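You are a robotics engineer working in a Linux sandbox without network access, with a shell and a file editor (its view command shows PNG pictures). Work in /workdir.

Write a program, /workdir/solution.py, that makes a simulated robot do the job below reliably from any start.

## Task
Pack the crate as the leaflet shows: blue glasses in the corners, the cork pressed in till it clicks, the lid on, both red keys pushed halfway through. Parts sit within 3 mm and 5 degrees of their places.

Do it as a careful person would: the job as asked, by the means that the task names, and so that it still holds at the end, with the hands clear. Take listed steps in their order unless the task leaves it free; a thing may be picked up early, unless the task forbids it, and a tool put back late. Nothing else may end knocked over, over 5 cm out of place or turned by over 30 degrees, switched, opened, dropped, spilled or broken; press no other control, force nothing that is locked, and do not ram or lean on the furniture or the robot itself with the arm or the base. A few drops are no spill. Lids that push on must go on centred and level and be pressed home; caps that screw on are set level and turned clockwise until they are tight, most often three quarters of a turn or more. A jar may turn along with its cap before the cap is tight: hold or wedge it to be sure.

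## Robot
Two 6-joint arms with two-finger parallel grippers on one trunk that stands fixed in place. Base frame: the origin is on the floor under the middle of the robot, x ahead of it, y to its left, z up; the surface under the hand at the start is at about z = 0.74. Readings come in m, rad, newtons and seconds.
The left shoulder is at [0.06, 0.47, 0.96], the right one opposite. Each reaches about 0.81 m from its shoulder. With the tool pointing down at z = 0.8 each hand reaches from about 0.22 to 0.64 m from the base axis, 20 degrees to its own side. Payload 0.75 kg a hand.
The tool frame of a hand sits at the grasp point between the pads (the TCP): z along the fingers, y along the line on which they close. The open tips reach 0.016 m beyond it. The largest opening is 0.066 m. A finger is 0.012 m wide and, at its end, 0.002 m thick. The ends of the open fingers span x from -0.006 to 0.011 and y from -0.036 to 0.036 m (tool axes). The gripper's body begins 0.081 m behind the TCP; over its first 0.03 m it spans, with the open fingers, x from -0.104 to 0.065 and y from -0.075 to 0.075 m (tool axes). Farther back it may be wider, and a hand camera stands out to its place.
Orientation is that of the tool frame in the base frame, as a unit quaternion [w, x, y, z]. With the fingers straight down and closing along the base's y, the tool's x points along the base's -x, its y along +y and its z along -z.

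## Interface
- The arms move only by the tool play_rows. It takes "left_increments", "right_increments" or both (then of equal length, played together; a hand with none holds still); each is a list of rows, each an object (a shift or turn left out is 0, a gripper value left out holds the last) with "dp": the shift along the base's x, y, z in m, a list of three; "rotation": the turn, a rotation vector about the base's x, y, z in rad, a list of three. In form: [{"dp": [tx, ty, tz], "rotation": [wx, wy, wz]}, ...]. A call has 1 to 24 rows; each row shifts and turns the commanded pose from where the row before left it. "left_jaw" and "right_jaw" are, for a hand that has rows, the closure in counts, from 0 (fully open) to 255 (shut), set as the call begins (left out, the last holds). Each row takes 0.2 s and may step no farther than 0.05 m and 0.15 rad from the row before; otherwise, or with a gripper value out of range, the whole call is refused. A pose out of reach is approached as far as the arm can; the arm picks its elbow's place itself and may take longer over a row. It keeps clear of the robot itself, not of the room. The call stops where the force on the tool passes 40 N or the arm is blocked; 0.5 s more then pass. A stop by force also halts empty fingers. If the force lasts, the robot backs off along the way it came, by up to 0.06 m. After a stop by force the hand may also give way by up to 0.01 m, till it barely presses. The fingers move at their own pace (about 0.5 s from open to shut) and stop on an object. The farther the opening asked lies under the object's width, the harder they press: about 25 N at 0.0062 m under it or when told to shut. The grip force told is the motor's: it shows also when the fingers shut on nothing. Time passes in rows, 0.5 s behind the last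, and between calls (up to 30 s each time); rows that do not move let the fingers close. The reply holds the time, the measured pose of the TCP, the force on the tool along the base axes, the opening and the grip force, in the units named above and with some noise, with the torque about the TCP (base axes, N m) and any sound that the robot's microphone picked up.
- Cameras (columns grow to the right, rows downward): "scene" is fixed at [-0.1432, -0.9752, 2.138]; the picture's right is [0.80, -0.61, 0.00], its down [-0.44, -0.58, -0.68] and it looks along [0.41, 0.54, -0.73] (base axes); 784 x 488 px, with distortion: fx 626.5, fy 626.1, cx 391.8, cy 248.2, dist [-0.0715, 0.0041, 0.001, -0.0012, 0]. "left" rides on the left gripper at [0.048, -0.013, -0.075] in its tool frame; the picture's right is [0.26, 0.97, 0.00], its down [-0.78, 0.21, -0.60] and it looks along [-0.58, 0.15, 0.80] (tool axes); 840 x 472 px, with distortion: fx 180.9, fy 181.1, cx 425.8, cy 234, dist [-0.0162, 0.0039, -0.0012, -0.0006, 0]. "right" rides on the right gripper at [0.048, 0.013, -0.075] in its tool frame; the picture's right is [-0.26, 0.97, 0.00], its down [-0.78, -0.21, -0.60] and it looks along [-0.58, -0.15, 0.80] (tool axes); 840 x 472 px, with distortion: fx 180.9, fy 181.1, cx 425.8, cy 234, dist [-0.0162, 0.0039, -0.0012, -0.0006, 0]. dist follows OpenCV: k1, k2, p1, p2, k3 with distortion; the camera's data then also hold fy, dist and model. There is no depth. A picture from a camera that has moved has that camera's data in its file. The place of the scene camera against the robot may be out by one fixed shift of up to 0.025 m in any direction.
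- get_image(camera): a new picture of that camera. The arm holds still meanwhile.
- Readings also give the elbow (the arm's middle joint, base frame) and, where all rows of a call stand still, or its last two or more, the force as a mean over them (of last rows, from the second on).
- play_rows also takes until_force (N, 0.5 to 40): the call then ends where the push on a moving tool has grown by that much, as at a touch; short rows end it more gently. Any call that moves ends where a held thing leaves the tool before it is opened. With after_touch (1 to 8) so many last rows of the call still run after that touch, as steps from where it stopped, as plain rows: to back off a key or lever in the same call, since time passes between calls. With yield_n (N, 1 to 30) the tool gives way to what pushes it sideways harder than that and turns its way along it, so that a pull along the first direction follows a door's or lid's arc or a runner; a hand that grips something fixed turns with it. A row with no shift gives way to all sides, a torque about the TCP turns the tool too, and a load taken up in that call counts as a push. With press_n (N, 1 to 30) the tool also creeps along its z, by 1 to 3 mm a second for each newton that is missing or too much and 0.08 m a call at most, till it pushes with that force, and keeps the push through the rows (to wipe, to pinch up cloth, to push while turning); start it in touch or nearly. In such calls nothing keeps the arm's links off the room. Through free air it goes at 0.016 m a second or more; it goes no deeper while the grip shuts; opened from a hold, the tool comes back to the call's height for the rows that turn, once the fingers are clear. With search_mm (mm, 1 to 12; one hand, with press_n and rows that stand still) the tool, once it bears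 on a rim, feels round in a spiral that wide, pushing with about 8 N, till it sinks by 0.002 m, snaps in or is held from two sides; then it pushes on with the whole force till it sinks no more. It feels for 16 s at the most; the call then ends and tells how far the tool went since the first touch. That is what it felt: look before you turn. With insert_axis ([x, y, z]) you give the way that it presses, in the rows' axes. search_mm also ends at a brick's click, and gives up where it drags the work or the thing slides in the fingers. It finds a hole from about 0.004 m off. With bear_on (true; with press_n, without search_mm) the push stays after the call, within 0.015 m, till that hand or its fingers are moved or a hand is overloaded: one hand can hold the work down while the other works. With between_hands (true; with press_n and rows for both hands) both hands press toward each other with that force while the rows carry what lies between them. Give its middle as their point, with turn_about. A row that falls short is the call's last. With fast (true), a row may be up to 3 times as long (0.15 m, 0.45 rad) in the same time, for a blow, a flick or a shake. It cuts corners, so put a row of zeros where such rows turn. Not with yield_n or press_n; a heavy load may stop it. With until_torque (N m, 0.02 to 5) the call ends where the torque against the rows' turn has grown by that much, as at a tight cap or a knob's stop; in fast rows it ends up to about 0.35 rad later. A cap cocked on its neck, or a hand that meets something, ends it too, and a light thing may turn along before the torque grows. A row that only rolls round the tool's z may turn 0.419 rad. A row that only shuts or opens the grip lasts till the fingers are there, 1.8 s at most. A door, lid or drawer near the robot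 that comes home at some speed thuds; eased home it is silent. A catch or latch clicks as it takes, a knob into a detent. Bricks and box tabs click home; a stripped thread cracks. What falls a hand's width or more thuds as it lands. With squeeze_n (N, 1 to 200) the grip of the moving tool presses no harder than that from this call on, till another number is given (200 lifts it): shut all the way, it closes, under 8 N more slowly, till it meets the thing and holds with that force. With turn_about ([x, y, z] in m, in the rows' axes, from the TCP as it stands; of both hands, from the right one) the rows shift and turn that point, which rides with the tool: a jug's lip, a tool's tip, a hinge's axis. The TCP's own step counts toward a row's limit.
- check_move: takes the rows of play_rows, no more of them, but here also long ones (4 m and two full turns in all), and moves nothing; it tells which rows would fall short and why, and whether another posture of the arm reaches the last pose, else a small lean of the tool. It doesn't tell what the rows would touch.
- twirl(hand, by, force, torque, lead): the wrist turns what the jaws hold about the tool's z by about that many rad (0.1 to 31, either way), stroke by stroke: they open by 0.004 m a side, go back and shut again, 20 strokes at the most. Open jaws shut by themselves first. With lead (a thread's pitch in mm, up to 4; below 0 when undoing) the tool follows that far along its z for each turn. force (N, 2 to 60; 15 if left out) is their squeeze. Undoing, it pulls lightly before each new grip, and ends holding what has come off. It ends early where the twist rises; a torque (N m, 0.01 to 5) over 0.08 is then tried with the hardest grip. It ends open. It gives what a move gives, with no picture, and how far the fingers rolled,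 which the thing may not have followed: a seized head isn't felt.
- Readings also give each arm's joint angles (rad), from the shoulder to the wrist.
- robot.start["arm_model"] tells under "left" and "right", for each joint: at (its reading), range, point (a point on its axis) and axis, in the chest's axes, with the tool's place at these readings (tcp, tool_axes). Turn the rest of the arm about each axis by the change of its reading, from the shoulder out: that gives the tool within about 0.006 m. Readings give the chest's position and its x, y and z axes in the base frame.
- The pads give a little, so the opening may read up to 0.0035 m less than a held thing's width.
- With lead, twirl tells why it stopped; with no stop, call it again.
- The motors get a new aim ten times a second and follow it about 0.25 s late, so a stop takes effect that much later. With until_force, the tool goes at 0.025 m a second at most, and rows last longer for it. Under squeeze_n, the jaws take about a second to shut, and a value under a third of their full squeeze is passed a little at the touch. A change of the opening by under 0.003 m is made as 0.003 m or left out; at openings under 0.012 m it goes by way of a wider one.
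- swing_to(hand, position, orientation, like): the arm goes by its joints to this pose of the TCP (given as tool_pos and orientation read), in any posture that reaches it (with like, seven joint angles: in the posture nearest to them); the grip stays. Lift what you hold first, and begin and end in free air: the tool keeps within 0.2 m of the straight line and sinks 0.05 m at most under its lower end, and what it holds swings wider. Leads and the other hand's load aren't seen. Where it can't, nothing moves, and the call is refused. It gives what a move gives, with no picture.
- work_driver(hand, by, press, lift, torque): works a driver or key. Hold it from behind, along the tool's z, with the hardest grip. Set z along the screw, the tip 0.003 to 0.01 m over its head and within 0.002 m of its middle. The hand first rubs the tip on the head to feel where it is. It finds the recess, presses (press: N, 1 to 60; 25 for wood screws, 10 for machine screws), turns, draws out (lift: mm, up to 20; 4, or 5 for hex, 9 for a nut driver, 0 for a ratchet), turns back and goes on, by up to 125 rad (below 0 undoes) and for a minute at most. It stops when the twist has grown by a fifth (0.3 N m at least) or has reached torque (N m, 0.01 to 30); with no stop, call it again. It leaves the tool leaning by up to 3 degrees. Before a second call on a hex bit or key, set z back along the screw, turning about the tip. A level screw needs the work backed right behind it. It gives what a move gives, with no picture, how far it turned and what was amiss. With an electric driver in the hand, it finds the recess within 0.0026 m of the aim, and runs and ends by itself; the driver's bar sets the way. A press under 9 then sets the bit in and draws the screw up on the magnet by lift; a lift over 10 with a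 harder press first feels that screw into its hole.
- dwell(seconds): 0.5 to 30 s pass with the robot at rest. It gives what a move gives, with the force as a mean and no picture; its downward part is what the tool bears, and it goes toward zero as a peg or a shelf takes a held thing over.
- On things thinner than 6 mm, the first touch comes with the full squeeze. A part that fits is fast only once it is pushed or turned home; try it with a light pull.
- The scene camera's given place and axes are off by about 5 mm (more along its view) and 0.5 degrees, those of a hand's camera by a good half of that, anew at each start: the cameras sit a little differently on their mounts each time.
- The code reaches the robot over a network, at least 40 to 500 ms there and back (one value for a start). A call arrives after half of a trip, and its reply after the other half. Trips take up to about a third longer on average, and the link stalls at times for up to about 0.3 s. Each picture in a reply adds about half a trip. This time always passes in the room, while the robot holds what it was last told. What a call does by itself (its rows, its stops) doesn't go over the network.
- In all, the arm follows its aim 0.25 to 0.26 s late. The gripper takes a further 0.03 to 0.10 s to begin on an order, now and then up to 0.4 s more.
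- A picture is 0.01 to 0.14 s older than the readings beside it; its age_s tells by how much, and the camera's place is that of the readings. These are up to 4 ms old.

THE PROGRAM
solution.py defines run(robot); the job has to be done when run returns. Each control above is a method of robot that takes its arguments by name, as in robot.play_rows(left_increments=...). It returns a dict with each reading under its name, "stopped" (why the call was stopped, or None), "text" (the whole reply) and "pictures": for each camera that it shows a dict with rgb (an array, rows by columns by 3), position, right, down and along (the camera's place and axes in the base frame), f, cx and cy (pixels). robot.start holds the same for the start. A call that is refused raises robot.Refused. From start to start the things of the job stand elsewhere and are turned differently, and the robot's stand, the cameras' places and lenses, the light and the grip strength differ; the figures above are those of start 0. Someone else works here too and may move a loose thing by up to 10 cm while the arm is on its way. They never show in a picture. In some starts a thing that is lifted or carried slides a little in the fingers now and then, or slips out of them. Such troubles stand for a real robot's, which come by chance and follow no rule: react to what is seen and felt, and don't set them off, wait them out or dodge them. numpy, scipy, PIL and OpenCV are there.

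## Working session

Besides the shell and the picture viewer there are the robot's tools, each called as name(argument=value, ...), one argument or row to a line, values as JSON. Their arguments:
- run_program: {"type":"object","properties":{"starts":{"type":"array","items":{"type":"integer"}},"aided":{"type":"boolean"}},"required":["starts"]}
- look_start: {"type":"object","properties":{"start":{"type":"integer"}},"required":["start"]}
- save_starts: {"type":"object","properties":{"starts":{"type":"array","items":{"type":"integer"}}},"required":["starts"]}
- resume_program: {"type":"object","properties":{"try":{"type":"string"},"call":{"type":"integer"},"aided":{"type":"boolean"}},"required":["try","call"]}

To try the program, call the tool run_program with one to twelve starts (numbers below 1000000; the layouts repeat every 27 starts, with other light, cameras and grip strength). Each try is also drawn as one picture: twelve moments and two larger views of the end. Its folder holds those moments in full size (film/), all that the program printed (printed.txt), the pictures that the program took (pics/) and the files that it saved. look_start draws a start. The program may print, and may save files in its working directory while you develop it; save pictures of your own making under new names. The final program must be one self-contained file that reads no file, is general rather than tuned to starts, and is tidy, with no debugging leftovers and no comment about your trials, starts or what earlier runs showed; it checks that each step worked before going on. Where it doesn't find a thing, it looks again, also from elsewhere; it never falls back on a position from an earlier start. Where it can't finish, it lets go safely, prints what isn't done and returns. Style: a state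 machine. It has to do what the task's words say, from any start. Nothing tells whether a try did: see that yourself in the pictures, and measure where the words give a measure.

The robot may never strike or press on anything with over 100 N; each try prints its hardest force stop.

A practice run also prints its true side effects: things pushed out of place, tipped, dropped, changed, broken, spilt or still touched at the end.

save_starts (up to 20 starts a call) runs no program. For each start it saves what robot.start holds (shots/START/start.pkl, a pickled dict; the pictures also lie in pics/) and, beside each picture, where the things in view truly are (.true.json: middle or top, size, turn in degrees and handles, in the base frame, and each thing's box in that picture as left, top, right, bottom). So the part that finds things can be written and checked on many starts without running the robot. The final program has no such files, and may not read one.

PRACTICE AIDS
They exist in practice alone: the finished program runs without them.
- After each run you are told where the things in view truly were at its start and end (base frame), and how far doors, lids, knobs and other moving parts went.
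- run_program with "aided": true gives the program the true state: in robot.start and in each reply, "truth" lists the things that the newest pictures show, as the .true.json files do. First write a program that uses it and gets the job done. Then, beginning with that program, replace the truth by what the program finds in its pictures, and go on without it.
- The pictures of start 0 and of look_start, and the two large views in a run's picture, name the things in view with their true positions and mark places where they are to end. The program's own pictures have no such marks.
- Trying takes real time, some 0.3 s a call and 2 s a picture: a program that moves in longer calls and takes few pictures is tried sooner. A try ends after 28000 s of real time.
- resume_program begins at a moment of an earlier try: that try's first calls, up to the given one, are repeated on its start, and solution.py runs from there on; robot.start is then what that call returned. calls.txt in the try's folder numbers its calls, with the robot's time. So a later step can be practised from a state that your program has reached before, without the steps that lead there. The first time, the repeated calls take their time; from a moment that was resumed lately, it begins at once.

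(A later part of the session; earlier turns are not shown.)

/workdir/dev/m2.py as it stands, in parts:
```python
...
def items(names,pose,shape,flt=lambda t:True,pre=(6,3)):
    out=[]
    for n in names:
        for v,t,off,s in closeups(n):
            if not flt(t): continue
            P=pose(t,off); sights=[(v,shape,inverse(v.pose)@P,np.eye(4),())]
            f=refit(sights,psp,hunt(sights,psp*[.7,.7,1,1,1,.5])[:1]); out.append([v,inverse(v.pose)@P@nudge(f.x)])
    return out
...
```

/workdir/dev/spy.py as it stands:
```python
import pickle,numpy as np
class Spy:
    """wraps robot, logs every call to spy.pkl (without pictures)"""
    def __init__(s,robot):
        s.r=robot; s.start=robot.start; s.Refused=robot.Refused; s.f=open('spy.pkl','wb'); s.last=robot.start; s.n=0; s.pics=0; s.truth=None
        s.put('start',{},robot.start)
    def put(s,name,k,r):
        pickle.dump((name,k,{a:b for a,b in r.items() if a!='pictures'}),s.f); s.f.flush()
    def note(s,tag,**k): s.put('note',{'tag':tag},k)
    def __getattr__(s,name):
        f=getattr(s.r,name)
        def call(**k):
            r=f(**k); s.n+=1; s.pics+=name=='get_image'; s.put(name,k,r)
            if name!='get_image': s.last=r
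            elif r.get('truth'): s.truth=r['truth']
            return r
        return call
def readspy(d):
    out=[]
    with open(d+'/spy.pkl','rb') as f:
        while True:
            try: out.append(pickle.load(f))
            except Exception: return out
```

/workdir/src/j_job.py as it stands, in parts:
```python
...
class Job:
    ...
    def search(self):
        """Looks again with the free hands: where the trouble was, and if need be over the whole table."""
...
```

run_program(
  starts=[112,113,116,117,119,122,123,124,126,127,128],
  aided=true,
)

```text
start 112: the program ran to its end; ended at 1149 s after 660 calls; force stops 0; side effects: none; picture: runs/020_start112/film.png
truly, at the start (base frame, m): plywood crate middle [0.462, 0.039, 0.798], turned -87.0 degrees; crate lid middle [0.719, -0.206, 0.757], turned -96.0 degrees; card divider middle [0.527, 0.291, 0.769], turned -98.0 degrees; card divider middle [0.56, 0.286, 0.769], turned -98.0 degrees; card divider middle [0.594, 0.282, 0.769], turned -98.0 degrees; card divider middle [0.628, 0.277, 0.769], turned -98.0 degrees; green flask middle [0.376, 0.331, 0.769], turned -84.0 degrees; red lid key middle [0.435, 0.207, 0.756], turned 83.0 degrees; red lid key middle [0.304, 0.217, 0.748], turned 145.0 degrees; blue cordial glass middle [0.543, -0.122, 0.779], turned 89.0 degrees; blue cordial glass middle [0.542, -0.188, 0.779], turned 89.0 degrees; blue cordial glass middle [0.54, -0.254, 0.779], turned 89.0 degrees; blue cordial glass middle [0.539, -0.32, 0.779], turned 89.0 degrees; orange cordial glass middle [0.477, -0.121, 0.779], turned 89.0 degrees; orange cordial glass middle [0.476, -0.187, 0.779], turned 89.0 degrees; orange cordial glass middle [0.474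, -0.253, 0.779], turned 89.0 degrees
truly, at the end (base frame, m): plywood crate middle [0.309, 0.001, 0.798], turned -89.0 degrees; crate lid middle [0.308, 0.002, 0.839], turned -89.0 degrees; card divider middle [0.308, -0.026, 0.769], turned 1.0 degrees; red lid key middle [0.31, -0.093, 0.838], turned -89.0 degrees; red lid key middle [0.308, 0.095, 0.838], turned 90.0 degrees; blue cordial glass middle [0.364, -0.053, 0.783], turned -90.0 degrees; striped cloth middle [0.477, -0.515, 0.761], its own corners [[0.583, -0.501, 0.753], [0.55, -0.593, 0.741], [0.472, -0.566, 0.788], [0.414, -0.419, 0.741]], 25% lying open; teal t-shirt middle [0.503, 0.589, 0.772], its own corners (two of the hem, then the upper outer ends) [[0.424, 0.585, 0.741], [0.496, 0.593, 0.741], [0.552, 0.491, 0.741], [0.448, 0.666, 0.741]], the middle of its top edge [0.587, 0.566, 0.745], 20% lying open; divider stand middle [0.516, 0.297, 0.751], turned -98.0 degrees; glass tray middle [0.508, -0.221, 0.746], turned -91.0 degrees

start 113: the program ran to its end; ended at 1141 s after 646 calls; force stops 0; side effects: none; picture: runs/020_start113/film.png
truly, at the start (base frame, m): plywood crate middle [0.491, 0.024, 0.798], turned -87.0 degrees; crate lid middle [0.702, -0.256, 0.757], turned -89.0 degrees; card divider middle [0.528, 0.31, 0.769], turned -90.0 degrees; card divider middle [0.562, 0.31, 0.769], turned -90.0 degrees; card divider middle [0.596, 0.31, 0.769], turned -90.0 degrees; card divider middle [0.63, 0.31, 0.769], turned -90.0 degrees; green flask middle [0.449, 0.356, 0.777], turned 20.0 degrees; red lid key middle [0.372, 0.189, 0.748], turned 104.0 degrees; red lid key middle [0.63, 0.138, 0.748], turned 77.0 degrees; blue cordial glass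 middle [0.53, -0.153, 0.779], turned 94.0 degrees; blue cordial glass middle [0.535, -0.219, 0.779], turned 94.0 degrees; blue cordial glass middle [0.54, -0.285, 0.779], turned 94.0 degrees; blue cordial glass middle [0.545, -0.351, 0.779], turned 94.0 degrees; orange cordial glass middle [0.465, -0.158, 0.779], turned 94.0 degrees; orange cordial glass middle [0.469, -0.224, 0.779], turned 94.0 degrees; orange cordial glass middle [0.474, -0.29, 0.779], turned 94.0 degrees
truly, at the end (base frame, m): plywood crate middle [0.313, 0.0, 0.798], turned -91.0 degrees; crate lid middle [0.313, -0.001, 0.839], turned -91.0 degrees; red lid key middle [0.313, -0.094, 0.838], turned 89.0 degrees; red lid key middle [0.314, 0.093, 0.838], turned 89.0 degrees; striped cloth middle [0.477, -0.515, 0.761], its own corners [[0.583, -0.501, 0.753], [0.55, -0.593, 0.741], [0.472, -0.566, 0.788], [0.414, -0.419, 0.741]], 25% lying open; teal t-shirt middle [0.503, 0.589, 0.772], its own corners (two of the hem, then the upper outer ends) [[0.424, 0.585, 0.741], [0.496, 0.593, 0.741], [0.552, 0.491, 0.741], [0.448, 0.666, 0.741]], the middle of its top edge [0.587, 0.566, 0.745], 20% lying open; divider stand middle [0.537, 0.31, 0.751], turned -90.0 degrees; glass tray middle [0.505, -0.255, 0.746], turned -86.0 degrees

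start 116: the program ran to its end; ended at 1273 s after 688 calls; force stops 0; side effects: none; picture: runs/020_start116/film.png
truly, at the start (base frame, m): plywood crate middle [0.464, 0.066, 0.798], turned -92.0 degrees; crate lid middle [0.714, -0.23, 0.757], turned -79.0 degrees; card divider middle [0.532, 0.297, 0.769], turned -92.0 degrees; card divider middle [0.566, 0.296, 0.769], turned -92.0 degrees; card divider middle [0.6, 0.296, 0.769], turned -92.0 degrees; card divider middle [0.634, 0.295, 0.769], turned -92.0 degrees; green flask middle [0.423, 0.391, 0.773], turned 162.0 degrees; red lid key middle [0.361, 0.302, 0.748], turned 149.0 degrees; red lid key middle [0.392, 0.212, 0.748], turned 141.0 degrees; blue cordial glass middle [0.537, -0.132, 0.779], turned 84.0 degrees; blue cordial glass middle [0.531, -0.197, 0.779], turned 84.0 degrees; blue cordial glass middle [0.524, -0.263, 0.779], turned 84.0 degrees; blue cordial glass middle [0.517, -0.329, 0.779], turned 84.0 degrees; orange cordial glass middle [0.472, -0.125, 0.779], turned 84.0 degrees; orange cordial glass middle [0.465, -0.191, 0.779], turned 84.0 degrees; orange cordial glass middle [0.458, -0.256, 0.779], turned 84.0 degrees
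truly, at the end (base frame, m): plywood crate middle [0.313, 0.003, 0.798], turned -89.0 degrees; crate lid middle [0.312, 0.003, 0.839], turned -89.0 degrees; card divider middle [0.313, -0.025, 0.769], turned 1.0 degrees; red lid key middle [0.313, -0.092, 0.838], turned -89.0 degrees; red lid key middle [0.312, 0.097, 0.838], turned 91.0 degrees; blue cordial glass middle [0.368, -0.051, 0.783], turned -96.0 degrees; blue cordial glass middle [0.257, -0.053, 0.783], turned -95.0 degrees; striped cloth middle [0.477, -0.515, 0.761], its own corners [[0.583, -0.501, 0.753], [0.55, -0.593, 0.741], [0.472, -0.566, 0.788], [0.414, -0.419, 0.741]], 25% lying open; teal t-shirt middle [0.503, 0.589, 0.772], its own corners (two of the hem, then the upper outer ends) [[0.424, 0.585, 0.741], [0.496, 0.593, 0.741], [0.552, 0.491, 0.741], [0.448, 0.666, 0.741]], the middle of its top edge [0.587, 0.566, 0.745], 20% lying open; divider stand middle [0.54, 0.297, 0.751], turned -92.0 degrees; glass tray middle [0.494, -0.227, 0.746], turned -96.0 degrees

start 117: the program ran to its end; ended at 1094 s after 665 calls; force stops 0; side effects: none; picture: runs/020_start117/film.png
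truly, at the start (base frame, m): plywood crate middle [0.494, 0.046, 0.798], turned -91.0 degrees; crate lid middle [0.723, -0.243, 0.757], turned -81.0 degrees; card divider middle [0.528, 0.31, 0.769], turned -90.0 degrees; card divider middle [0.562, 0.31, 0.769], turned -90.0 degrees; card divider middle [0.596, 0.31, 0.769], turned -90.0 degrees; card divider middle [0.63, 0.31, 0.769], turned -90.0 degrees; green flask middle [0.288, 0.342, 0.769], turned -144.0 degrees; red lid key middle [0.513, 0.187, 0.753], turned -44.0 degrees; red lid key middle [0.35, 0.186, 0.748], turned 57.0 degrees; blue cordial glass middle [0.548, -0.117, 0.779], turned 87.0 degrees; blue cordial glass middle [0.544, -0.183, 0.779], turned 87.0 degrees; blue cordial glass middle [0.54, -0.249, 0.779], turned 87.0 degrees; blue cordial glass middle [0.536, -0.315, 0.779], turned 87.0 degrees; orange cordial glass middle [0.482, -0.113, 0.779], turned 87.0 degrees; orange cordial glass middle [0.478, -0.179, 0.779], turned 87.0 degrees; orange cordial glass middle [0.474, -0.245, 0.779], turned 87.0 degrees
truly, at the end (base frame, m): plywood crate middle [0.314, 0.003, 0.798], turned -89.0 degrees; crate lid middle [0.314, 0.003, 0.839], turned -89.0 degrees; red lid key middle [0.313, 0.098, 0.838], turned 91.0 degrees; striped cloth middle [0.477, -0.515, 0.761], its own corners [[0.583, -0.501, 0.753], [0.55, -0.593, 0.741], [0.472, -0.566, 0.788], [0.414, -0.419, 0.741]], 25% lying open; teal t-shirt middle [0.503, 0.589, 0.772], its own corners (two of the hem, then the upper outer ends) [[0.424, 0.585, 0.741], [0.496, 0.593, 0.741], [0.552, 0.491, 0.741], [0.448, 0.666, 0.741]], the middle of its top edge [0.587, 0.566, 0.745], 20% lying open; divider stand middle [0.533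, 0.31, 0.751], turned -90.0 degrees; glass tray middle [0.509, -0.214, 0.746], turned -93.0 degrees

start 119: the program ran to its end; ended at 1295 s after 781 calls; force stops 0; side effects: none; picture: runs/020_start119/film.png
truly, at the start (base frame, m): plywood crate middle [0.503, 0.035, 0.798], turned -90.0 degrees; crate lid middle [0.707, -0.219, 0.757], turned -82.0 degrees; card divider middle [0.536, 0.308, 0.769], turned -90.0 degrees; card divider middle [0.57, 0.309, 0.769], turned -90.0 degrees; card divider middle [0.604, 0.309, 0.769], turned -90.0 degrees; card divider middle [0.638, 0.309, 0.769], turned -90.0 degrees; green flask middle [0.358, 0.333, 0.769], turned 123.0 degrees; red lid key middle [0.313, 0.204, 0.748], turned -144.0 degrees; red lid key middle [0.377, 0.085, 0.748], turned -96.0 degrees; blue cordial glass middle [0.538, -0.131, 0.779], turned 90.0 degrees; blue cordial glass middle [0.538, -0.197, 0.779], turned 90.0 degrees; blue cordial glass middle [0.538, -0.263, 0.779], turned 90.0 degrees; blue cordial glass middle [0.538, -0.329, 0.779], turned 90.0 degrees; orange cordial glass middle [0.472, -0.131, 0.779], turned 90.0 degrees; orange cordial glass middle [0.472, -0.197, 0.779], turned 90.0 degrees; orange cordial glass middle [0.472, -0.263, 0.779], turned 90.0 degrees
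truly, at the end (base frame, m): plywood crate middle [0.312, 0.008, 0.798], turned -89.0 degrees; crate lid middle [0.313, 0.008, 0.839], turned -89.0 degrees; red lid key middle [0.314, -0.085, 0.838], turned -89.0 degrees; red lid key middle [0.311, 0.101, 0.838], turned -89.0 degrees; striped cloth middle [0.477, -0.515, 0.761], its own corners [[0.583, -0.501, 0.753], [0.55, -0.593, 0.741], [0.472, -0.566, 0.788], [0.414, -0.419, 0.741]], 25% lying open; teal t-shirt middle [0.503, 0.589, 0.772], its own corners (two of the hem, then the upper outer ends) [[0.424, 0.585, 0.741], [0.496, 0.593, 0.741], [0.552, 0.491, 0.741], [0.448, 0.666, 0.741]], the middle of its top edge [0.587, 0.566, 0.745], 20% lying open; divider stand middle [0.542, 0.309, 0.751], turned -89.0 degrees; glass tray middle [0.505, -0.23, 0.746], turned -90.0 degrees

start 122: the program ran to its end; ended at 1364 s after 662 calls; force stops 0; side effects: none; picture: runs/020_start122/film.png
truly, at the start (base frame, m): plywood crate middle [0.477, 0.065, 0.798], turned -90.0 degrees; crate lid middle [0.714, -0.23, 0.757], turned -95.0 degrees; card divider middle [0.527, 0.303, 0.769], turned -90.0 degrees; card divider middle [0.561, 0.303, 0.769], turned -90.0 degrees; card divider middle [0.595, 0.303, 0.769], turned -90.0 degrees; card divider middle [0.629, 0.303, 0.769], turned -90.0 degrees; green flask middle [0.416, 0.465, 0.769], turned 172.0 degrees; red lid key middle [0.655, 0.064, 0.748], turned -90.0 degrees; red lid key middle [0.439, 0.236, 0.756], turned -132.0 degrees; blue cordial glass middle [0.528, -0.126, 0.779], turned 95.0 degrees; blue cordial glass middle [0.534, -0.192, 0.779], turned 95.0 degrees; blue cordial glass middle [0.54, -0.258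, 0.779], turned 95.0 degrees; blue cordial glass middle [0.547, -0.323, 0.779], turned 95.0 degrees; orange cordial glass middle [0.463, -0.132, 0.779], turned 95.0 degrees; orange cordial glass middle [0.469, -0.198, 0.779], turned 95.0 degrees; orange cordial glass middle [0.475, -0.264, 0.779], turned 95.0 degrees
truly, at the end (base frame, m): plywood crate middle [0.317, 0.002, 0.798], turned -89.0 degrees; crate lid middle [0.316, 0.003, 0.839], turned -89.0 degrees; red lid key middle [0.316, 0.097, 0.838], turned 91.0 degrees; red lid key middle [0.318, -0.091, 0.838], turned -90.0 degrees; striped cloth middle [0.477, -0.515, 0.761], its own corners [[0.583, -0.501, 0.753], [0.55, -0.593, 0.741], [0.472, -0.566, 0.788], [0.414, -0.419, 0.741]], 25% lying open; teal t-shirt middle [0.503, 0.589, 0.772], its own corners (two of the hem, then the upper outer ends) [[0.424, 0.585, 0.741], [0.496, 0.593, 0.741], [0.552, 0.491, 0.741], [0.448, 0.666, 0.741]], the middle of its top edge [0.587, 0.566, 0.745], 20% lying open; divider stand middle [0.536, 0.303, 0.751], turned -90.0 degrees; glass tray middle [0.505, -0.228, 0.746], turned -85.0 degrees

start 123: the program ran to its end; ended at 1311 s after 700 calls; force stops 0; side effects: none; picture: runs/020_start123/film.png
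truly, at the start (base frame, m): plywood crate middle [0.471, 0.06, 0.798], turned -84.0 degrees; crate lid middle [0.706, -0.258, 0.757], turned -82.0 degrees; card divider middle [0.528, 0.31, 0.769], turned -90.0 degrees; card divider middle [0.562, 0.31, 0.769], turned -90.0 degrees; card divider middle [0.596, 0.31, 0.769], turned -90.0 degrees; card divider middle [0.63, 0.31, 0.769], turned -90.0 degrees; green flask middle [0.333, 0.376, 0.769], turned 167.0 degrees; red lid key middle [0.318, 0.282, 0.748], turned 20.0 degrees; red lid key middle [0.627, 0.123, 0.748], turned 32.0 degrees; blue cordial glass middle [0.538, -0.149, 0.779], turned 90.0 degrees; blue cordial glass middle [0.539, -0.215, 0.779], turned 90.0 degrees; blue cordial glass middle [0.539, -0.281, 0.779], turned 90.0 degrees; blue cordial glass middle [0.539, -0.347, 0.779], turned 90.0 degrees; orange cordial glass middle [0.472, -0.149, 0.779], turned 90.0 degrees; orange cordial glass middle [0.473, -0.215, 0.779], turned 90.0 degrees; orange cordial glass middle [0.473, -0.281, 0.779], turned 90.0 degrees
truly, at the end (base frame, m): plywood crate middle [0.314, -0.003, 0.798], turned -89.0 degrees; crate lid middle [0.314, -0.003, 0.839], turned -89.0 degrees; red lid key middle [0.315, -0.099, 0.838], turned 90.0 degrees; red lid key middle [0.314, 0.092, 0.838], turned 91.0 degrees; striped cloth middle [0.477, -0.515, 0.761], its own corners [[0.583, -0.501, 0.753], [0.55, -0.593, 0.741], [0.472, -0.566, 0.788], [0.414, -0.419, 0.741]], 25% lying open; teal t-shirt middle [0.503, 0.589, 0.772], its own corners (two of the hem, then the upper outer ends) [[0.424, 0.585, 0.741], [0.496, 0.593, 0.741], [0.552, 0.491, 0.741], [0.448, 0.666, 0.741]], the middle of its top edge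 [0.587, 0.567, 0.745], 20% lying open; divider stand middle [0.537, 0.31, 0.751], turned -90.0 degrees; glass tray middle [0.506, -0.248, 0.746], turned -90.0 degrees

start 124: the program ran to its end; ended at 1402 s after 742 calls; force stops 0; side effects: none; picture: runs/020_start124/film.png
truly, at the start (base frame, m): plywood crate middle [0.491, 0.115, 0.798], turned -90.0 degrees; crate lid middle [0.72, -0.182, 0.757], turned -92.0 degrees; card divider middle [0.534, 0.363, 0.769], turned -84.0 degrees; card divider middle [0.568, 0.366, 0.769], turned -84.0 degrees; card divider middle [0.602, 0.369, 0.769], turned -84.0 degrees; card divider middle [0.636, 0.373, 0.769], turned -84.0 degrees; green flask middle [0.418, 0.474, 0.773], turned -51.0 degrees; red lid key middle [0.327, 0.255, 0.748], turned -68.0 degrees; red lid key middle [0.635, 0.081, 0.748], turned -125.0 degrees; blue cordial glass middle [0.538, -0.081, 0.779], turned 90.0 degrees; blue cordial glass middle [0.538, -0.147, 0.779], turned 90.0 degrees; blue cordial glass middle [0.538, -0.213, 0.779], turned 90.0 degrees; blue cordial glass middle [0.538, -0.279, 0.779], turned 90.0 degrees; orange cordial glass middle [0.472, -0.081, 0.779], turned 90.0 degrees; orange cordial glass middle [0.472, -0.147, 0.779], turned 90.0 degrees; orange cordial glass middle [0.472, -0.213, 0.779], turned 90.0 degrees
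truly, at the end (base frame, m): plywood crate middle [0.308, -0.001, 0.798], turned -90.0 degrees; crate lid middle [0.308, -0.001, 0.839], turned -89.0 degrees; red lid key middle [0.309, -0.096, 0.838], turned -89.0 degrees; red lid key middle [0.308, 0.093, 0.838], turned -89.0 degrees; striped cloth middle [0.477, -0.465, 0.761], its own corners [[0.583, -0.451, 0.753], [0.55, -0.543, 0.741], [0.472, -0.516, 0.788], [0.414, -0.369, 0.741]], 25% lying open; divider stand middle [0.542, 0.363, 0.751], turned -85.0 degrees; teal t-shirt middle [0.503, 0.639, 0.772], its own corners (two of the hem, then the upper outer ends) [[0.424, 0.635, 0.741], [0.496, 0.643, 0.741], [0.552, 0.541, 0.741], [0.448, 0.716, 0.741]], the middle of its top edge [0.587, 0.617, 0.745], 20% lying open; glass tray middle [0.505, -0.18, 0.746], turned -90.0 degrees

start 126: the program ran to its end; ended at 1183 s after 725 calls; force stops 0; side effects: none; picture: runs/020_start126/film.png
truly, at the start (base frame, m): plywood crate middle [0.507, 0.058, 0.798], turned -81.0 degrees; crate lid middle [0.733, -0.258, 0.757], turned -89.0 degrees; card divider middle [0.528, 0.31, 0.769], turned -90.0 degrees; card divider middle [0.562, 0.31, 0.769], turned -90.0 degrees; card divider middle [0.596, 0.31, 0.769], turned -90.0 degrees; card divider middle [0.63, 0.31, 0.769], turned -90.0 degrees; green flask middle [0.305, 0.407, 0.769], turned -87.0 degrees; red lid key middle [0.378, 0.133, 0.748], turned 96.0 degrees; red lid key middle [0.412, 0.219, 0.752], turned 23.0 degrees; blue cordial glass middle [0.545, -0.114, 0.779], turned 88.0 degrees; blue cordial glass middle [0.543, -0.18, 0.779], turned 88.0 degrees; blue cordial glass middle [0.541, -0.246, 0.779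], turned 88.0 degrees; blue cordial glass middle [0.538, -0.312, 0.779], turned 88.0 degrees; orange cordial glass middle [0.479, -0.112, 0.779], turned 88.0 degrees; orange cordial glass middle [0.477, -0.178, 0.779], turned 88.0 degrees; orange cordial glass middle [0.475, -0.244, 0.779], turned 88.0 degrees
truly, at the end (base frame, m):

start 127: the program ran to its end; ended at 1333 s after 754 calls; force stops 0; side effects: none; picture: runs/020_start127/film.png
truly, at the start (base frame, m): plywood crate middle [0.498, 0.069, 0.798], turned -86.0 degrees; crate lid middle [0.712, -0.219, 0.757], turned -92.0 degrees; card divider middle [0.528, 0.306, 0.769], turned -88.0 degrees; card divider middle [0.562, 0.307, 0.769], turned -88.0 degrees; card divider middle [0.596, 0.308, 0.769], turned -88.0 degrees; card divider middle [0.63, 0.309, 0.769], turned -88.0 degrees; green flask middle [0.475, 0.33, 0.777], turned 121.0 degrees; red lid key middle [0.388, 0.229, 0.748], turned -103.0 degrees; red lid key middle [0.356, -0.07, 0.748], turned 115.0 degrees; blue cordial glass middle [0.54, -0.129, 0.779], turned 92.0 degrees; blue cordial glass middle [0.543, -0.195, 0.779], turned 92.0 degrees; blue cordial glass middle [0.545, -0.26, 0.779], turned 92.0 degrees; blue cordial glass middle [0.548, -0.326, 0.779], turned 92.0 degrees; orange cordial glass middle [0.474, -0.131, 0.779], turned 92.0 degrees; orange cordial glass middle [0.477, -0.197, 0.779], turned 92.0 degrees; orange cordial glass middle [0.479, -0.263, 0.779], turned 92.0 degrees
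truly, at the end (base frame, m): plywood crate middle [0.316, 0.003, 0.798], turned -90.0 degrees; crate lid middle [0.316, 0.002, 0.839], turned -90.0 degrees; card divider middle [0.316, -0.025, 0.769], turned 0.0 degrees; card divider middle [0.315, 0.031, 0.769], turned 0.0 degrees; red lid key middle [0.316, -0.091, 0.838], turned -90.0 degrees; red lid key middle [0.316, 0.098, 0.838], turned 91.0 degrees; blue cordial glass middle [0.371, 0.059, 0.783], turned -178.0 degrees; blue cordial glass middle [0.259, 0.058, 0.783], turned -103.0 degrees; blue cordial glass middle [0.37, -0.052, 0.783], turned -86.0 degrees; blue cordial glass middle [0.259, -0.051, 0.783], turned -84.0 degrees; orange cordial glass middle [0.371, 0.002, 0.783], turned 12.0 degrees; orange cordial glass middle [0.26, 0.003, 0.783], turned -162.0 degrees; striped cloth middle [0.477, -0.515, 0.761], its own corners [[0.583, -0.501, 0.753], [0.55, -0.593, 0.741], [0.472, -0.566, 0.788], [0.414, -0.419, 0.741]], 25% lying open; teal t-shirt middle [0.503, 0.589, 0.772], its own corners (two of the hem, then the upper outer ends) [[0.424, 0.585, 0.741], [0.496, 0.593, 0.741], [0.552, 0.491, 0.741], [0.448, 0.666, 0.741]], the middle of its top edge [0.587, 0.566, 0.745], 20% lying open; divider stand middle [0.537, 0.307, 0.751], turned -88.0 degrees; glass tray middle [0.511, -0.229, 0.746], turned -88.0 degrees

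start 128: the program ran to its end; ended at 1078 s after 641 calls; force stops 0; side effects: none; picture: runs/020_start128/film.png
truly, at the start (base frame, m): plywood crate middle [0.463, -0.007, 0.798], turned -89.0 degrees; crate lid middle [0.723, -0.287, 0.757], turned -96.0 degrees; card divider middle [0.528, 0.26, 0.769], turned -90.0 degrees; card divider middle [0.562, 0.26, 0.769], turned -90.0 degrees; card divider middle [0.596, 0.26, 0.769], turned -90.0 degrees; card divider middle [0.63, 0.26, 0.769], turned -90.0 degrees; green flask middle [0.486, 0.362, 0.777], turned 80.0 degrees; red lid key middle [0.449, 0.137, 0.752], turned -145.0 degrees; red lid key middle [0.623, -0.092, 0.748], turned -118.0 degrees; blue cordial glass middle [0.557, -0.183, 0.779], turned 87.0 degrees; blue cordial glass middle [0.554, -0.249, 0.779], turned 87.0 degrees; blue cordial glass middle [0.551, -0.314, 0.779], turned 87.0 degrees; blue cordial glass middle [0.548, -0.38, 0.779], turned 87.0 degrees; orange cordial glass middle [0.491, -0.18, 0.779], turned 87.0 degrees; orange cordial glass middle [0.488, -0.246, 0.779], turned 87.0 degrees; orange cordial glass middle [0.485, -0.312, 0.779], turned 87.0 degrees
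truly, at the end (base frame, m): plywood crate middle [0.319, -0.001, 0.798], turned -90.0 degrees; crate lid middle [0.318, -0.001, 0.839], turned -90.0 degrees; card divider middle [0.291, -0.001, 0.769], turned -90.0 degrees; card divider middle [0.318, -0.029, 0.769], turned 0.0 degrees; red lid key middle [0.319, 0.094, 0.838], turned -90.0 degrees; blue cordial glass middle [0.264, 0.055, 0.783], turned -108.0 degrees; blue cordial glass middle [0.373, -0.058, 0.783], turned -93.0 degrees; teal t-shirt middle [0.503, 0.539, 0.772], its own corners (two of the hem, then the upper outer ends) [[0.424, 0.535, 0.741], [0.496, 0.543, 0.741], [0.552, 0.441, 0.741], [0.448, 0.616, 0.741]], the middle of its top edge [0.587, 0.517, 0.745], 20% lying open; striped cloth middle [0.477, -0.565, 0.761], its own corners [[0.583, -0.551, 0.753], [0.55, -0.643, 0.741], [0.472, -0.616, 0.788], [0.414, -0.469, 0.741]], 25% lying open; glass tray middle [0.519, -0.28, 0.746], turned -93.0 degrees; divider stand middle [0.536, 0.26, 0.751], turned -90.0 degrees
```

```bash
cd /workdir; python dev/show.py 020 'trouble|END|Error|Traceback|not done' | cut -c1-150; cat dev/show.py; cat > dev/stat.py <<'EOF'
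import sys,glob,re,numpy as np,collections
np.set_printoptions(precision=1,suppress=True,linewidth=200)
R=collections.defaultdict(list)
for d in sorted(glob.glob(f'/workdir/runs/{sys.argv[1]}_*')):
    last={}; redo=0
    for l in open(d+'/log.txt'):
        m=re.search(r'TRUE (.*?) \[([^\]]*)\] yaw (\S+) tilt (\S+)',l)
        if m:
            p=np.array(m[2].split(),float); n=m[1]
            g=np.array([27.5,27.5]) if 'divider' in n else np.array([55,94.5]) if 'key' in n else np.array([55,55])
            k=np.round(p[:2]/g); e=p[:2]-k*g; key=(n,*k); redo+=key in last; last[key]=e
    for k,e in last.items(): R[k[0]].append(np.hypot(*e))
    print(d[-8:],len(last),'redo',redo,'worst %.1f'%max(np.hypot(*e) for e in last.values()),[(k[0][:6],e) for k,e in last.items() if np.hypot(*e)>2.2])
for k,v in R.items(): print(k,len(v),'rms %.2f max %.1f'%(np.sqrt(np.mean(np.square(v))),max(v)))
EOF
cd dev; mv stat.py st.py; python st.py 020
```

```text
== 020_start112
 660 163 1149 END cpu 76.445874663 MB 330
== 020_start113
  18   8   36 trouble: the crate has been moved
 646 169 1141 END cpu 82.240990743 MB 319
== 020_start116
 688 171 1273 END cpu 83.251087192 MB 319
== 020_start117
 665 172 1094 END cpu 79.332130061 MB 316
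== 020_start119
 781 190 1295 END cpu 82.896711116 MB 314
== 020_start122
 662 163 1364 END cpu 77.893915083 MB 321
== 020_start123
 360  94  692 trouble: the blue glass is not where it was
 700 174 1311 END cpu 85.227736184 MB 313
== 020_start124
 742 180 1402 END cpu 88.280174876 MB 319
== 020_start126
  18   8   34 trouble: the crate has been moved
 725 183 1183 END cpu 83.794171151 MB 318
== 020_start127
 754 181 1333 END cpu 85.746996929 MB 319
== 020_start128
 641 162 1078 END cpu 76.675735391 MB 316
import sys,re,glob
pat=r'take|trouble|INJECT|found|TRUE|check|not done|END|Error|Traceback|down|File' if len(sys.argv)<3 else sys.argv[2]
for f in sorted(glob.glob(f'/workdir/runs/{sys.argv[1]}*/log.txt')):
    print('==',f.split('/')[-2]); started=False
    for l in open(f):
        started|=' take ' in l or 'trouble' in l or 'Trace' in l
        if started and re.search(pat,l) and 'not done' not in l: print(l.rstrip()[:190])
start112 14 redo 3 worst 1.4 []
start113 14 redo 3 worst 2.2 []
start116 15 redo 3 worst 2.2 [('green ', array([-2.,  1.]))]
start117 15 redo 3 worst 1.6 []
start119 15 redo 5 worst 2.2 [('blue c', array([-2.,  1.]))]
start122 15 redo 2 worst 2.2 [('green ', array([-1.,  2.])), ('blue c', array([-2.,  1.]))]
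start123 15 redo 3 worst 1.8 []
start124 14 redo 5 worst 2.2 [('orange', array([ 1., -2.]))]
start126 14 redo 4 worst 2.2 [('green ', array([-1., -2.]))]
start127 15 redo 5 worst 2.2 [('blue c', array([-2.,  1.])), ('blue c', array([-2.,  1.]))]
start128 15 redo 2 worst 2.2 [('blue c', array([-1., -2.]))]
card divider 41 rms 0.89 max 1.6
green flask 10 rms 1.64 max 2.2
blue cordial glass 44 rms 1.28 max 2.2
orange cordial glass 33 rms 1.08 max 2.2
crate lid 11 rms 1.04 max 1.4
red lid key 22 rms 1.20 max 1.8
```

```bash
cd /workdir; grep -c "not done" runs/020_*/log.txt | tr '\n' ' '; grep -E "TRUE|take" runs/020_start126/log.txt | cut -c1-130; grep -h "  check " runs/020_*/log.txt | awk '{print $5,$6}' | sort | uniq -c
```

```text
runs/020_start112/log.txt:0 runs/020_start113/log.txt:0 runs/020_start116/log.txt:0 runs/020_start117/log.txt:0 runs/020_start119/log.txt:0 runs/020_start122/log.txt:0 runs/020_start123/log.txt:0 runs/020_start124/log.txt:0 runs/020_start126/log.txt:0 runs/020_start127/log.txt:0 runs/020_start128/log.txt:0   55  25  114 take key left 3.0 [376.5 128.0 747.0] lean 4 stretch 0.478 to [270.0 200.0 748.0]
  78  28  171   TRUE red lid key [272.0 203.0 748.0] 62.0 0
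  78  28  171 take crate left 0.7 [570.9 68.3 797.8] lean 10 stretch 0.569 to [315.0 0.0 740.0]
 104  35  219 take divider with its slots up left 0.2 [527.9 304.1 769.0] lean 0 stretch 0.497 to [343.8 2.4 747.5]
 145  45  279   TRUE card divider [28.0 0.5 29.0] yaw 0.0 tilt 0 crate [-3.4 -3.6 -0.4]
 145  45  279 take divider with its slots up left 0.2 [561.1 304.7 768.4] lean 0 stretch 0.528 to [289.1 2.1 747.5]
 183  55  336   TRUE card divider [-27.0 -0.5 29.0] yaw 0.0 tilt 0 crate [-2.5 -3.8 -0.4]
 183  55  336 take divider with its slots down left 8.2 [595.2 304.1 769.0] lean 30 stretch 0.538 to [317.8 -25.3 747.5]
 221  65  395   TRUE card divider [-0.5 -27.0 29.0] yaw -90.0 tilt 180 crate [-3.6 -3.8 -0.3]
 221  65  395 take divider with its slots down left 8.4 [629.0 303.7 769.3] lean 30 stretch 0.571 to [316.1 30.7 747.5]
 260  75  458   TRUE card divider [-28.0 -0.5 29.0] yaw 0.0 tilt 0 crate [-4.5 -4.4 -0.3]
 260  75  458 take flask left 4.0 [305.2 402.3 769.1] lean 19 stretch 0.302 to [315.5 3.6 747.5]
 303  85  524   TRUE card divider [-0.5 -28.0 29.0] yaw -90.0 tilt 180 crate [-3.4 -4.3 -0.2]
 303  85  524 take cork left 1.1 [437.7 327.5 756.4] lean 2 stretch 0.413 to [316.6 3.7 796.7]
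 356  95  602   TRUE green flask [-1.0 -2.0 37.0] yaw 17.0 tilt 0 crate [-3.8 -3.6 -0.3]
 356  95  602 take corked flask right 0.2 [316.1 0.5 782.1] lean 0 stretch 0.542 to [316.2 3.4 747.5]
 399 105  664   TRUE green flask [-1.0 -2.0 37.0] yaw 17.0 tilt 0 crate [-3.1 -4.5 -0.2]
 399 105  664 take blue glass right 1.5 [541.0 -120.7 779.2] lean 20 stretch 0.559 to [371.1 58.3 747.5]
 425 110  707   TRUE blue cordial glass [55.0 54.0 43.0] yaw 58.0 tilt 0 crate [-3.0 -4.5 -0.2]
 425 110  707 take blue glass right 1.2 [538.1 -186.2 778.4] lean 20 stretch 0.53 to [260.3 56.7 747.5]
 453 115  750   TRUE blue cordial glass [-56.0 56.0 43.0] yaw -17.0 tilt 0 crate [-2.9 -4.7 -0.3]
 453 115  750 take blue glass right 1.1 [535.4 -252.3 779.0] lean 10 stretch 0.518 to [371.8 -52.0 747.5]
 477 120  792   TRUE blue cordial glass [55.1 -54.0 43.0] yaw -2.0 tilt 0 crate [-2.9 -4.2 -0.3]
 477 120  792 take blue glass right 1.2 [532.5 -318.4 779.2] lean 10 stretch 0.488 to [261.8 -52.9 747.5]
 503 125  836   TRUE blue cordial glass [-55.0 -55.0 43.0] yaw -2.0 tilt 0 crate [-2.5 -4.8 -0.4]
 503 125  836 take orange glass right 5.4 [475.2 -117.9 778.8] lean 19 stretch 0.524 to [316.0 57.2 747.5]
 530 130  875   TRUE orange cordial glass [1.0 55.0 43.0] yaw -63.0 tilt 0 crate [-2.5 -4.2 -0.3]
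 530 130  875 take orange glass right 1.1 [472.5 -185.1 777.7] lean 9 stretch 0.491 to [371.5 3.5 747.5]
 554 135  910   TRUE orange cordial glass [54.0 0.1 43.0] yaw -47.0 tilt 0 crate [-3.0 -3.9 -0.3]
 554 135  910 take orange glass right 5.9 [469.3 -250.8 778.2] lean 20 stretch 0.453 to [316.7 -51.9 747.5]
 580 140  949   TRUE orange cordial glass [1.1 -54.0 43.0] yaw -2.0 tilt 0 crate [-2.4 -5.2 -0.1]
 580 140  949 take orange glass right 1.3 [466.6 -316.6 778.4] lean 10 stretch 0.436 to [261.6 1.0 747.5]
 605 145  987   TRUE card divider [-27.0 0.5 29.0] yaw 0.0 tilt 0 crate [-1.9 -5.0 -0.2]
 611 147 1003 take lid right 3.0 [728.0 -267.2 756.0] lean 36 stretch 0.588 to [316.6 3.2 821.0]
 647 157 1064   TRUE crate lid [0.0 0.0 99.0] yaw 0.0 tilt 0 crate [-4.0 -5.5 -0.1]
 647 157 1064 take key left 5.1 [270.4 198.6 748.6] lean 20 stretch 0.319 to [317.5 -92.0 837.0]
 682 169 1114   TRUE red lid key [0.4 -94.0 98.0] yaw 0.0 tilt 0 crate [-2.5 -4.9 -0.1]
 682 169 1114 take key left 2.5 [412.0 213.6 751.6] lean 4 stretch 0.437 to [316.0 97.5 837.0]
 722 183 1173   TRUE red lid key [-0.4 93.0 98.0] yaw 0.0 tilt 1 crate [-2.7 -4.4 -0.2]
     91 blue glass
     26 corked flask
     44 divider with
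     13 flask True
     22 key True
     11 lid True
     91 orange glass
```

View /workdir/runs/020_start126/film.png

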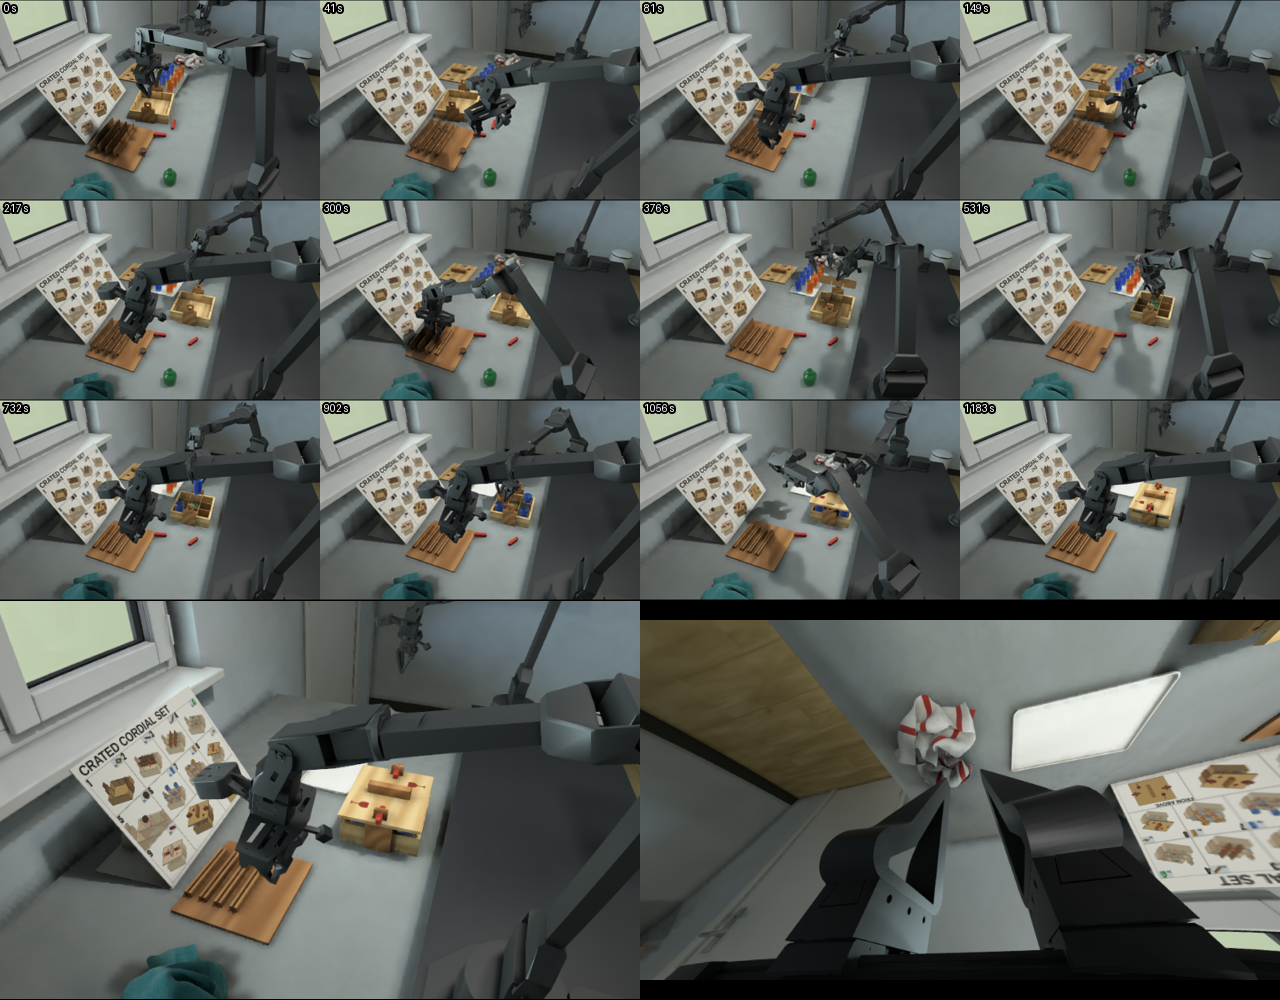

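```bash
cd /workdir && cp -r src bak/src_ctx9_start && wc -l src/*.py && df -h /workdir | tail -1 && cat dev/x3.py && cat dev/inject.py && cat dev/mode.py
```

```text
    95 src/a_head.py
   106 src/b_shape.py
   261 src/c_view.py
   121 src/d_models.py
   232 src/e_arm.py
    67 src/f_calib.py
   312 src/g_world.py
   302 src/h_plan.py
   237 src/i_scout.py
   481 src/j_job.py
  2214 total
/dev/vda        252G  6.8G   75G   9% /
import sys,time,pickle,traceback,os,re; sys.path.insert(0,'/workdir/dev')
from spy import Spy
np.set_printoptions(precision=1,suppress=True,linewidth=200,formatter={'float':lambda x:'%.1f'%x})
def _save(job,state,path):
    names={id(v):k for k,v in globals().items() if isinstance(v,(Shape,type))}; names.update({id(v):'Kinds.'+k for k,v in vars(Kinds).items() if isinstance(v,Kind)})
    class P(pickle.Pickler):
        def persistent_id(s,o):
            if o is job.robot: return 'robot'
            if isinstance(o,np.ndarray) and o.size>200000: return 'none'
            if getattr(o,'__name__','')=='note' and callable(o): return 'none'
            if isinstance(o,(Shape,type,Kind)) and id(o) in names: return names[id(o)]
    with open(path,'wb') as f: P(f).dump((job,state))
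def _load(path,robot):
    class U(pickle.Unpickler):
        def persistent_load(s,k): return robot if k=='robot' else None if k=='none' else eval(k)
    return U(open(path,'rb')).load()
def run(robot):
    robot=Spy(robot); log=open('log.txt','w'); state=None
    def note(*w):
        print('%4d %3d %4.0f'%(robot.n,robot.pics,robot.last['time']),*w,file=log,flush=True)
        if w[0]=='trouble:' and not isinstance(w[1],Trouble): print(traceback.format_exc(),file=log,flush=True)
    if robot.start.get('time',robot.start['pictures'] and 1)>0.5:
        start=re.search(r'start(\d+)',os.getcwd()).group(1)
        path=[l.strip() for l in open('/workdir/dev/resume.txt') if f'start{start}/' in l][-1]
        job,state=_load(path,robot); robot.n=int(os.path.basename(path).split('_')[0]); robot.last={'time':0}
    else:
        job=Job(robot)
        exec(open('/workdir/dev/mode.py').read(),globals()); globals().get('setup',lambda j:0)(job)
    globals()['note']=note; os.makedirs('ck',exist_ok=True)
    def wrap_state(name):
        f=getattr(Job,name)
        def g(self):
            _save(self,name,'ck/%d_%s.pkl'%(robot.n,name)); r=f(self)
            if name in('check','put_down') and robot.truth:
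                thing=self.plan.thing; T=robot.truth; c=[t for t in T if 'plywood crate' in t['name']]
                t=min((t for t in T if t['name']!='plywood crate'),key=lambda t:size(t['centre']-thing.middle))
                if c and name=='check':
                    C=nearest_alike(Kinds.crate,flat(*c[0]['centre'][:2],yaw=(c[0]['yaw']+90)*DEG),self.crate.pose)
                    note('  TRUE',t['name'],apply(inverse(C),t['centre'])/MM,'yaw',wrap(t['yaw']-c[0]['yaw'],180),'tilt',t['tilt'],'crate',difference(self.crate.pose,C)[[0,1,5]]/(MM,MM,DEG))
                else: note('  TRUE',t['name'],np.array(t['centre'])/MM,t['yaw'],t['tilt'])
            return r
        g.__name__=name; setattr(Job,name,g)
    for name in('choose','carry','enter','check','put_down','recover','search','inspect','finish'): wrap_state(name)
    follow=Arm.follow
    def f2(self,path,free=True):
        follow(self,path,free)
        if self.short>.009: note('  short',self.hand,round(self.short/MM),free,self.pose[:3,3]/MM)
    Arm.follow=f2
    try: job.run(state and getattr(job,state))
    except Exception: note(traceback.format_exc())
    import resource; note('END cpu',time.process_time(),'MB',resource.getrusage(0).ru_maxrss//1000)
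# exec'd inside run(): SPEC = {start: (kinds kept in todo or None, [(kind name, nth lift, phase, share)])}
_start=int(re.search(r'start(\d+)',os.getcwd()).group(1))
if _start in SPEC:
    _keep,_drops=SPEC[_start]
    if _keep is not None:
        job.todo=[job.todo[i] for i in _keep]+[p for i,p in enumerate(job.todo) if i not in _keep]
        _rest=len(job.todo)-len(_keep); _choose=Job.choose
        def choose(self):
            return self.finish if len(self.todo)<=_rest else _choose(self)
        Job.choose=choose
    def _install(job=job,drops=list(_drops)):
        lifts={}; st={'n':None}; grip0=Job.grip; follow0=Arm.follow
        def grip(self):
            k=self.plan.thing.kind.name; st['n']=0; st['kind']=k; st['counted']=False
            return grip0(self)
        grip.__name__='grip'; Job.grip=grip
        def follow(self,path,free=True):
            load=job.world.load(self)
            if load is not None and st['n'] is not None:
                if not st['counted']: lifts[st['kind']]=lifts.get(st['kind'],0)+1; st['counted']=True
                st['n']+=1
                for d in drops:
                    if d[0] in st['kind'] and d[1]==lifts[st['kind']] and d[2]==st['n']:
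                        drops.remove(d); cut=max(1,int(len(path)*d[3]))
                        follow0(self,path[:cut],free); note('INJECT drop',st['kind'],self.pose[:3,3]/MM)
                        self._send([self.aim]*4,**{self.hand+'_jaw':0}); self._send([self.aim]*4,**{self.hand+'_jaw':255})
                        raise Trouble('injected slip')
            follow0(self,path,free)
        Arm.follow=follow
    _install()
```

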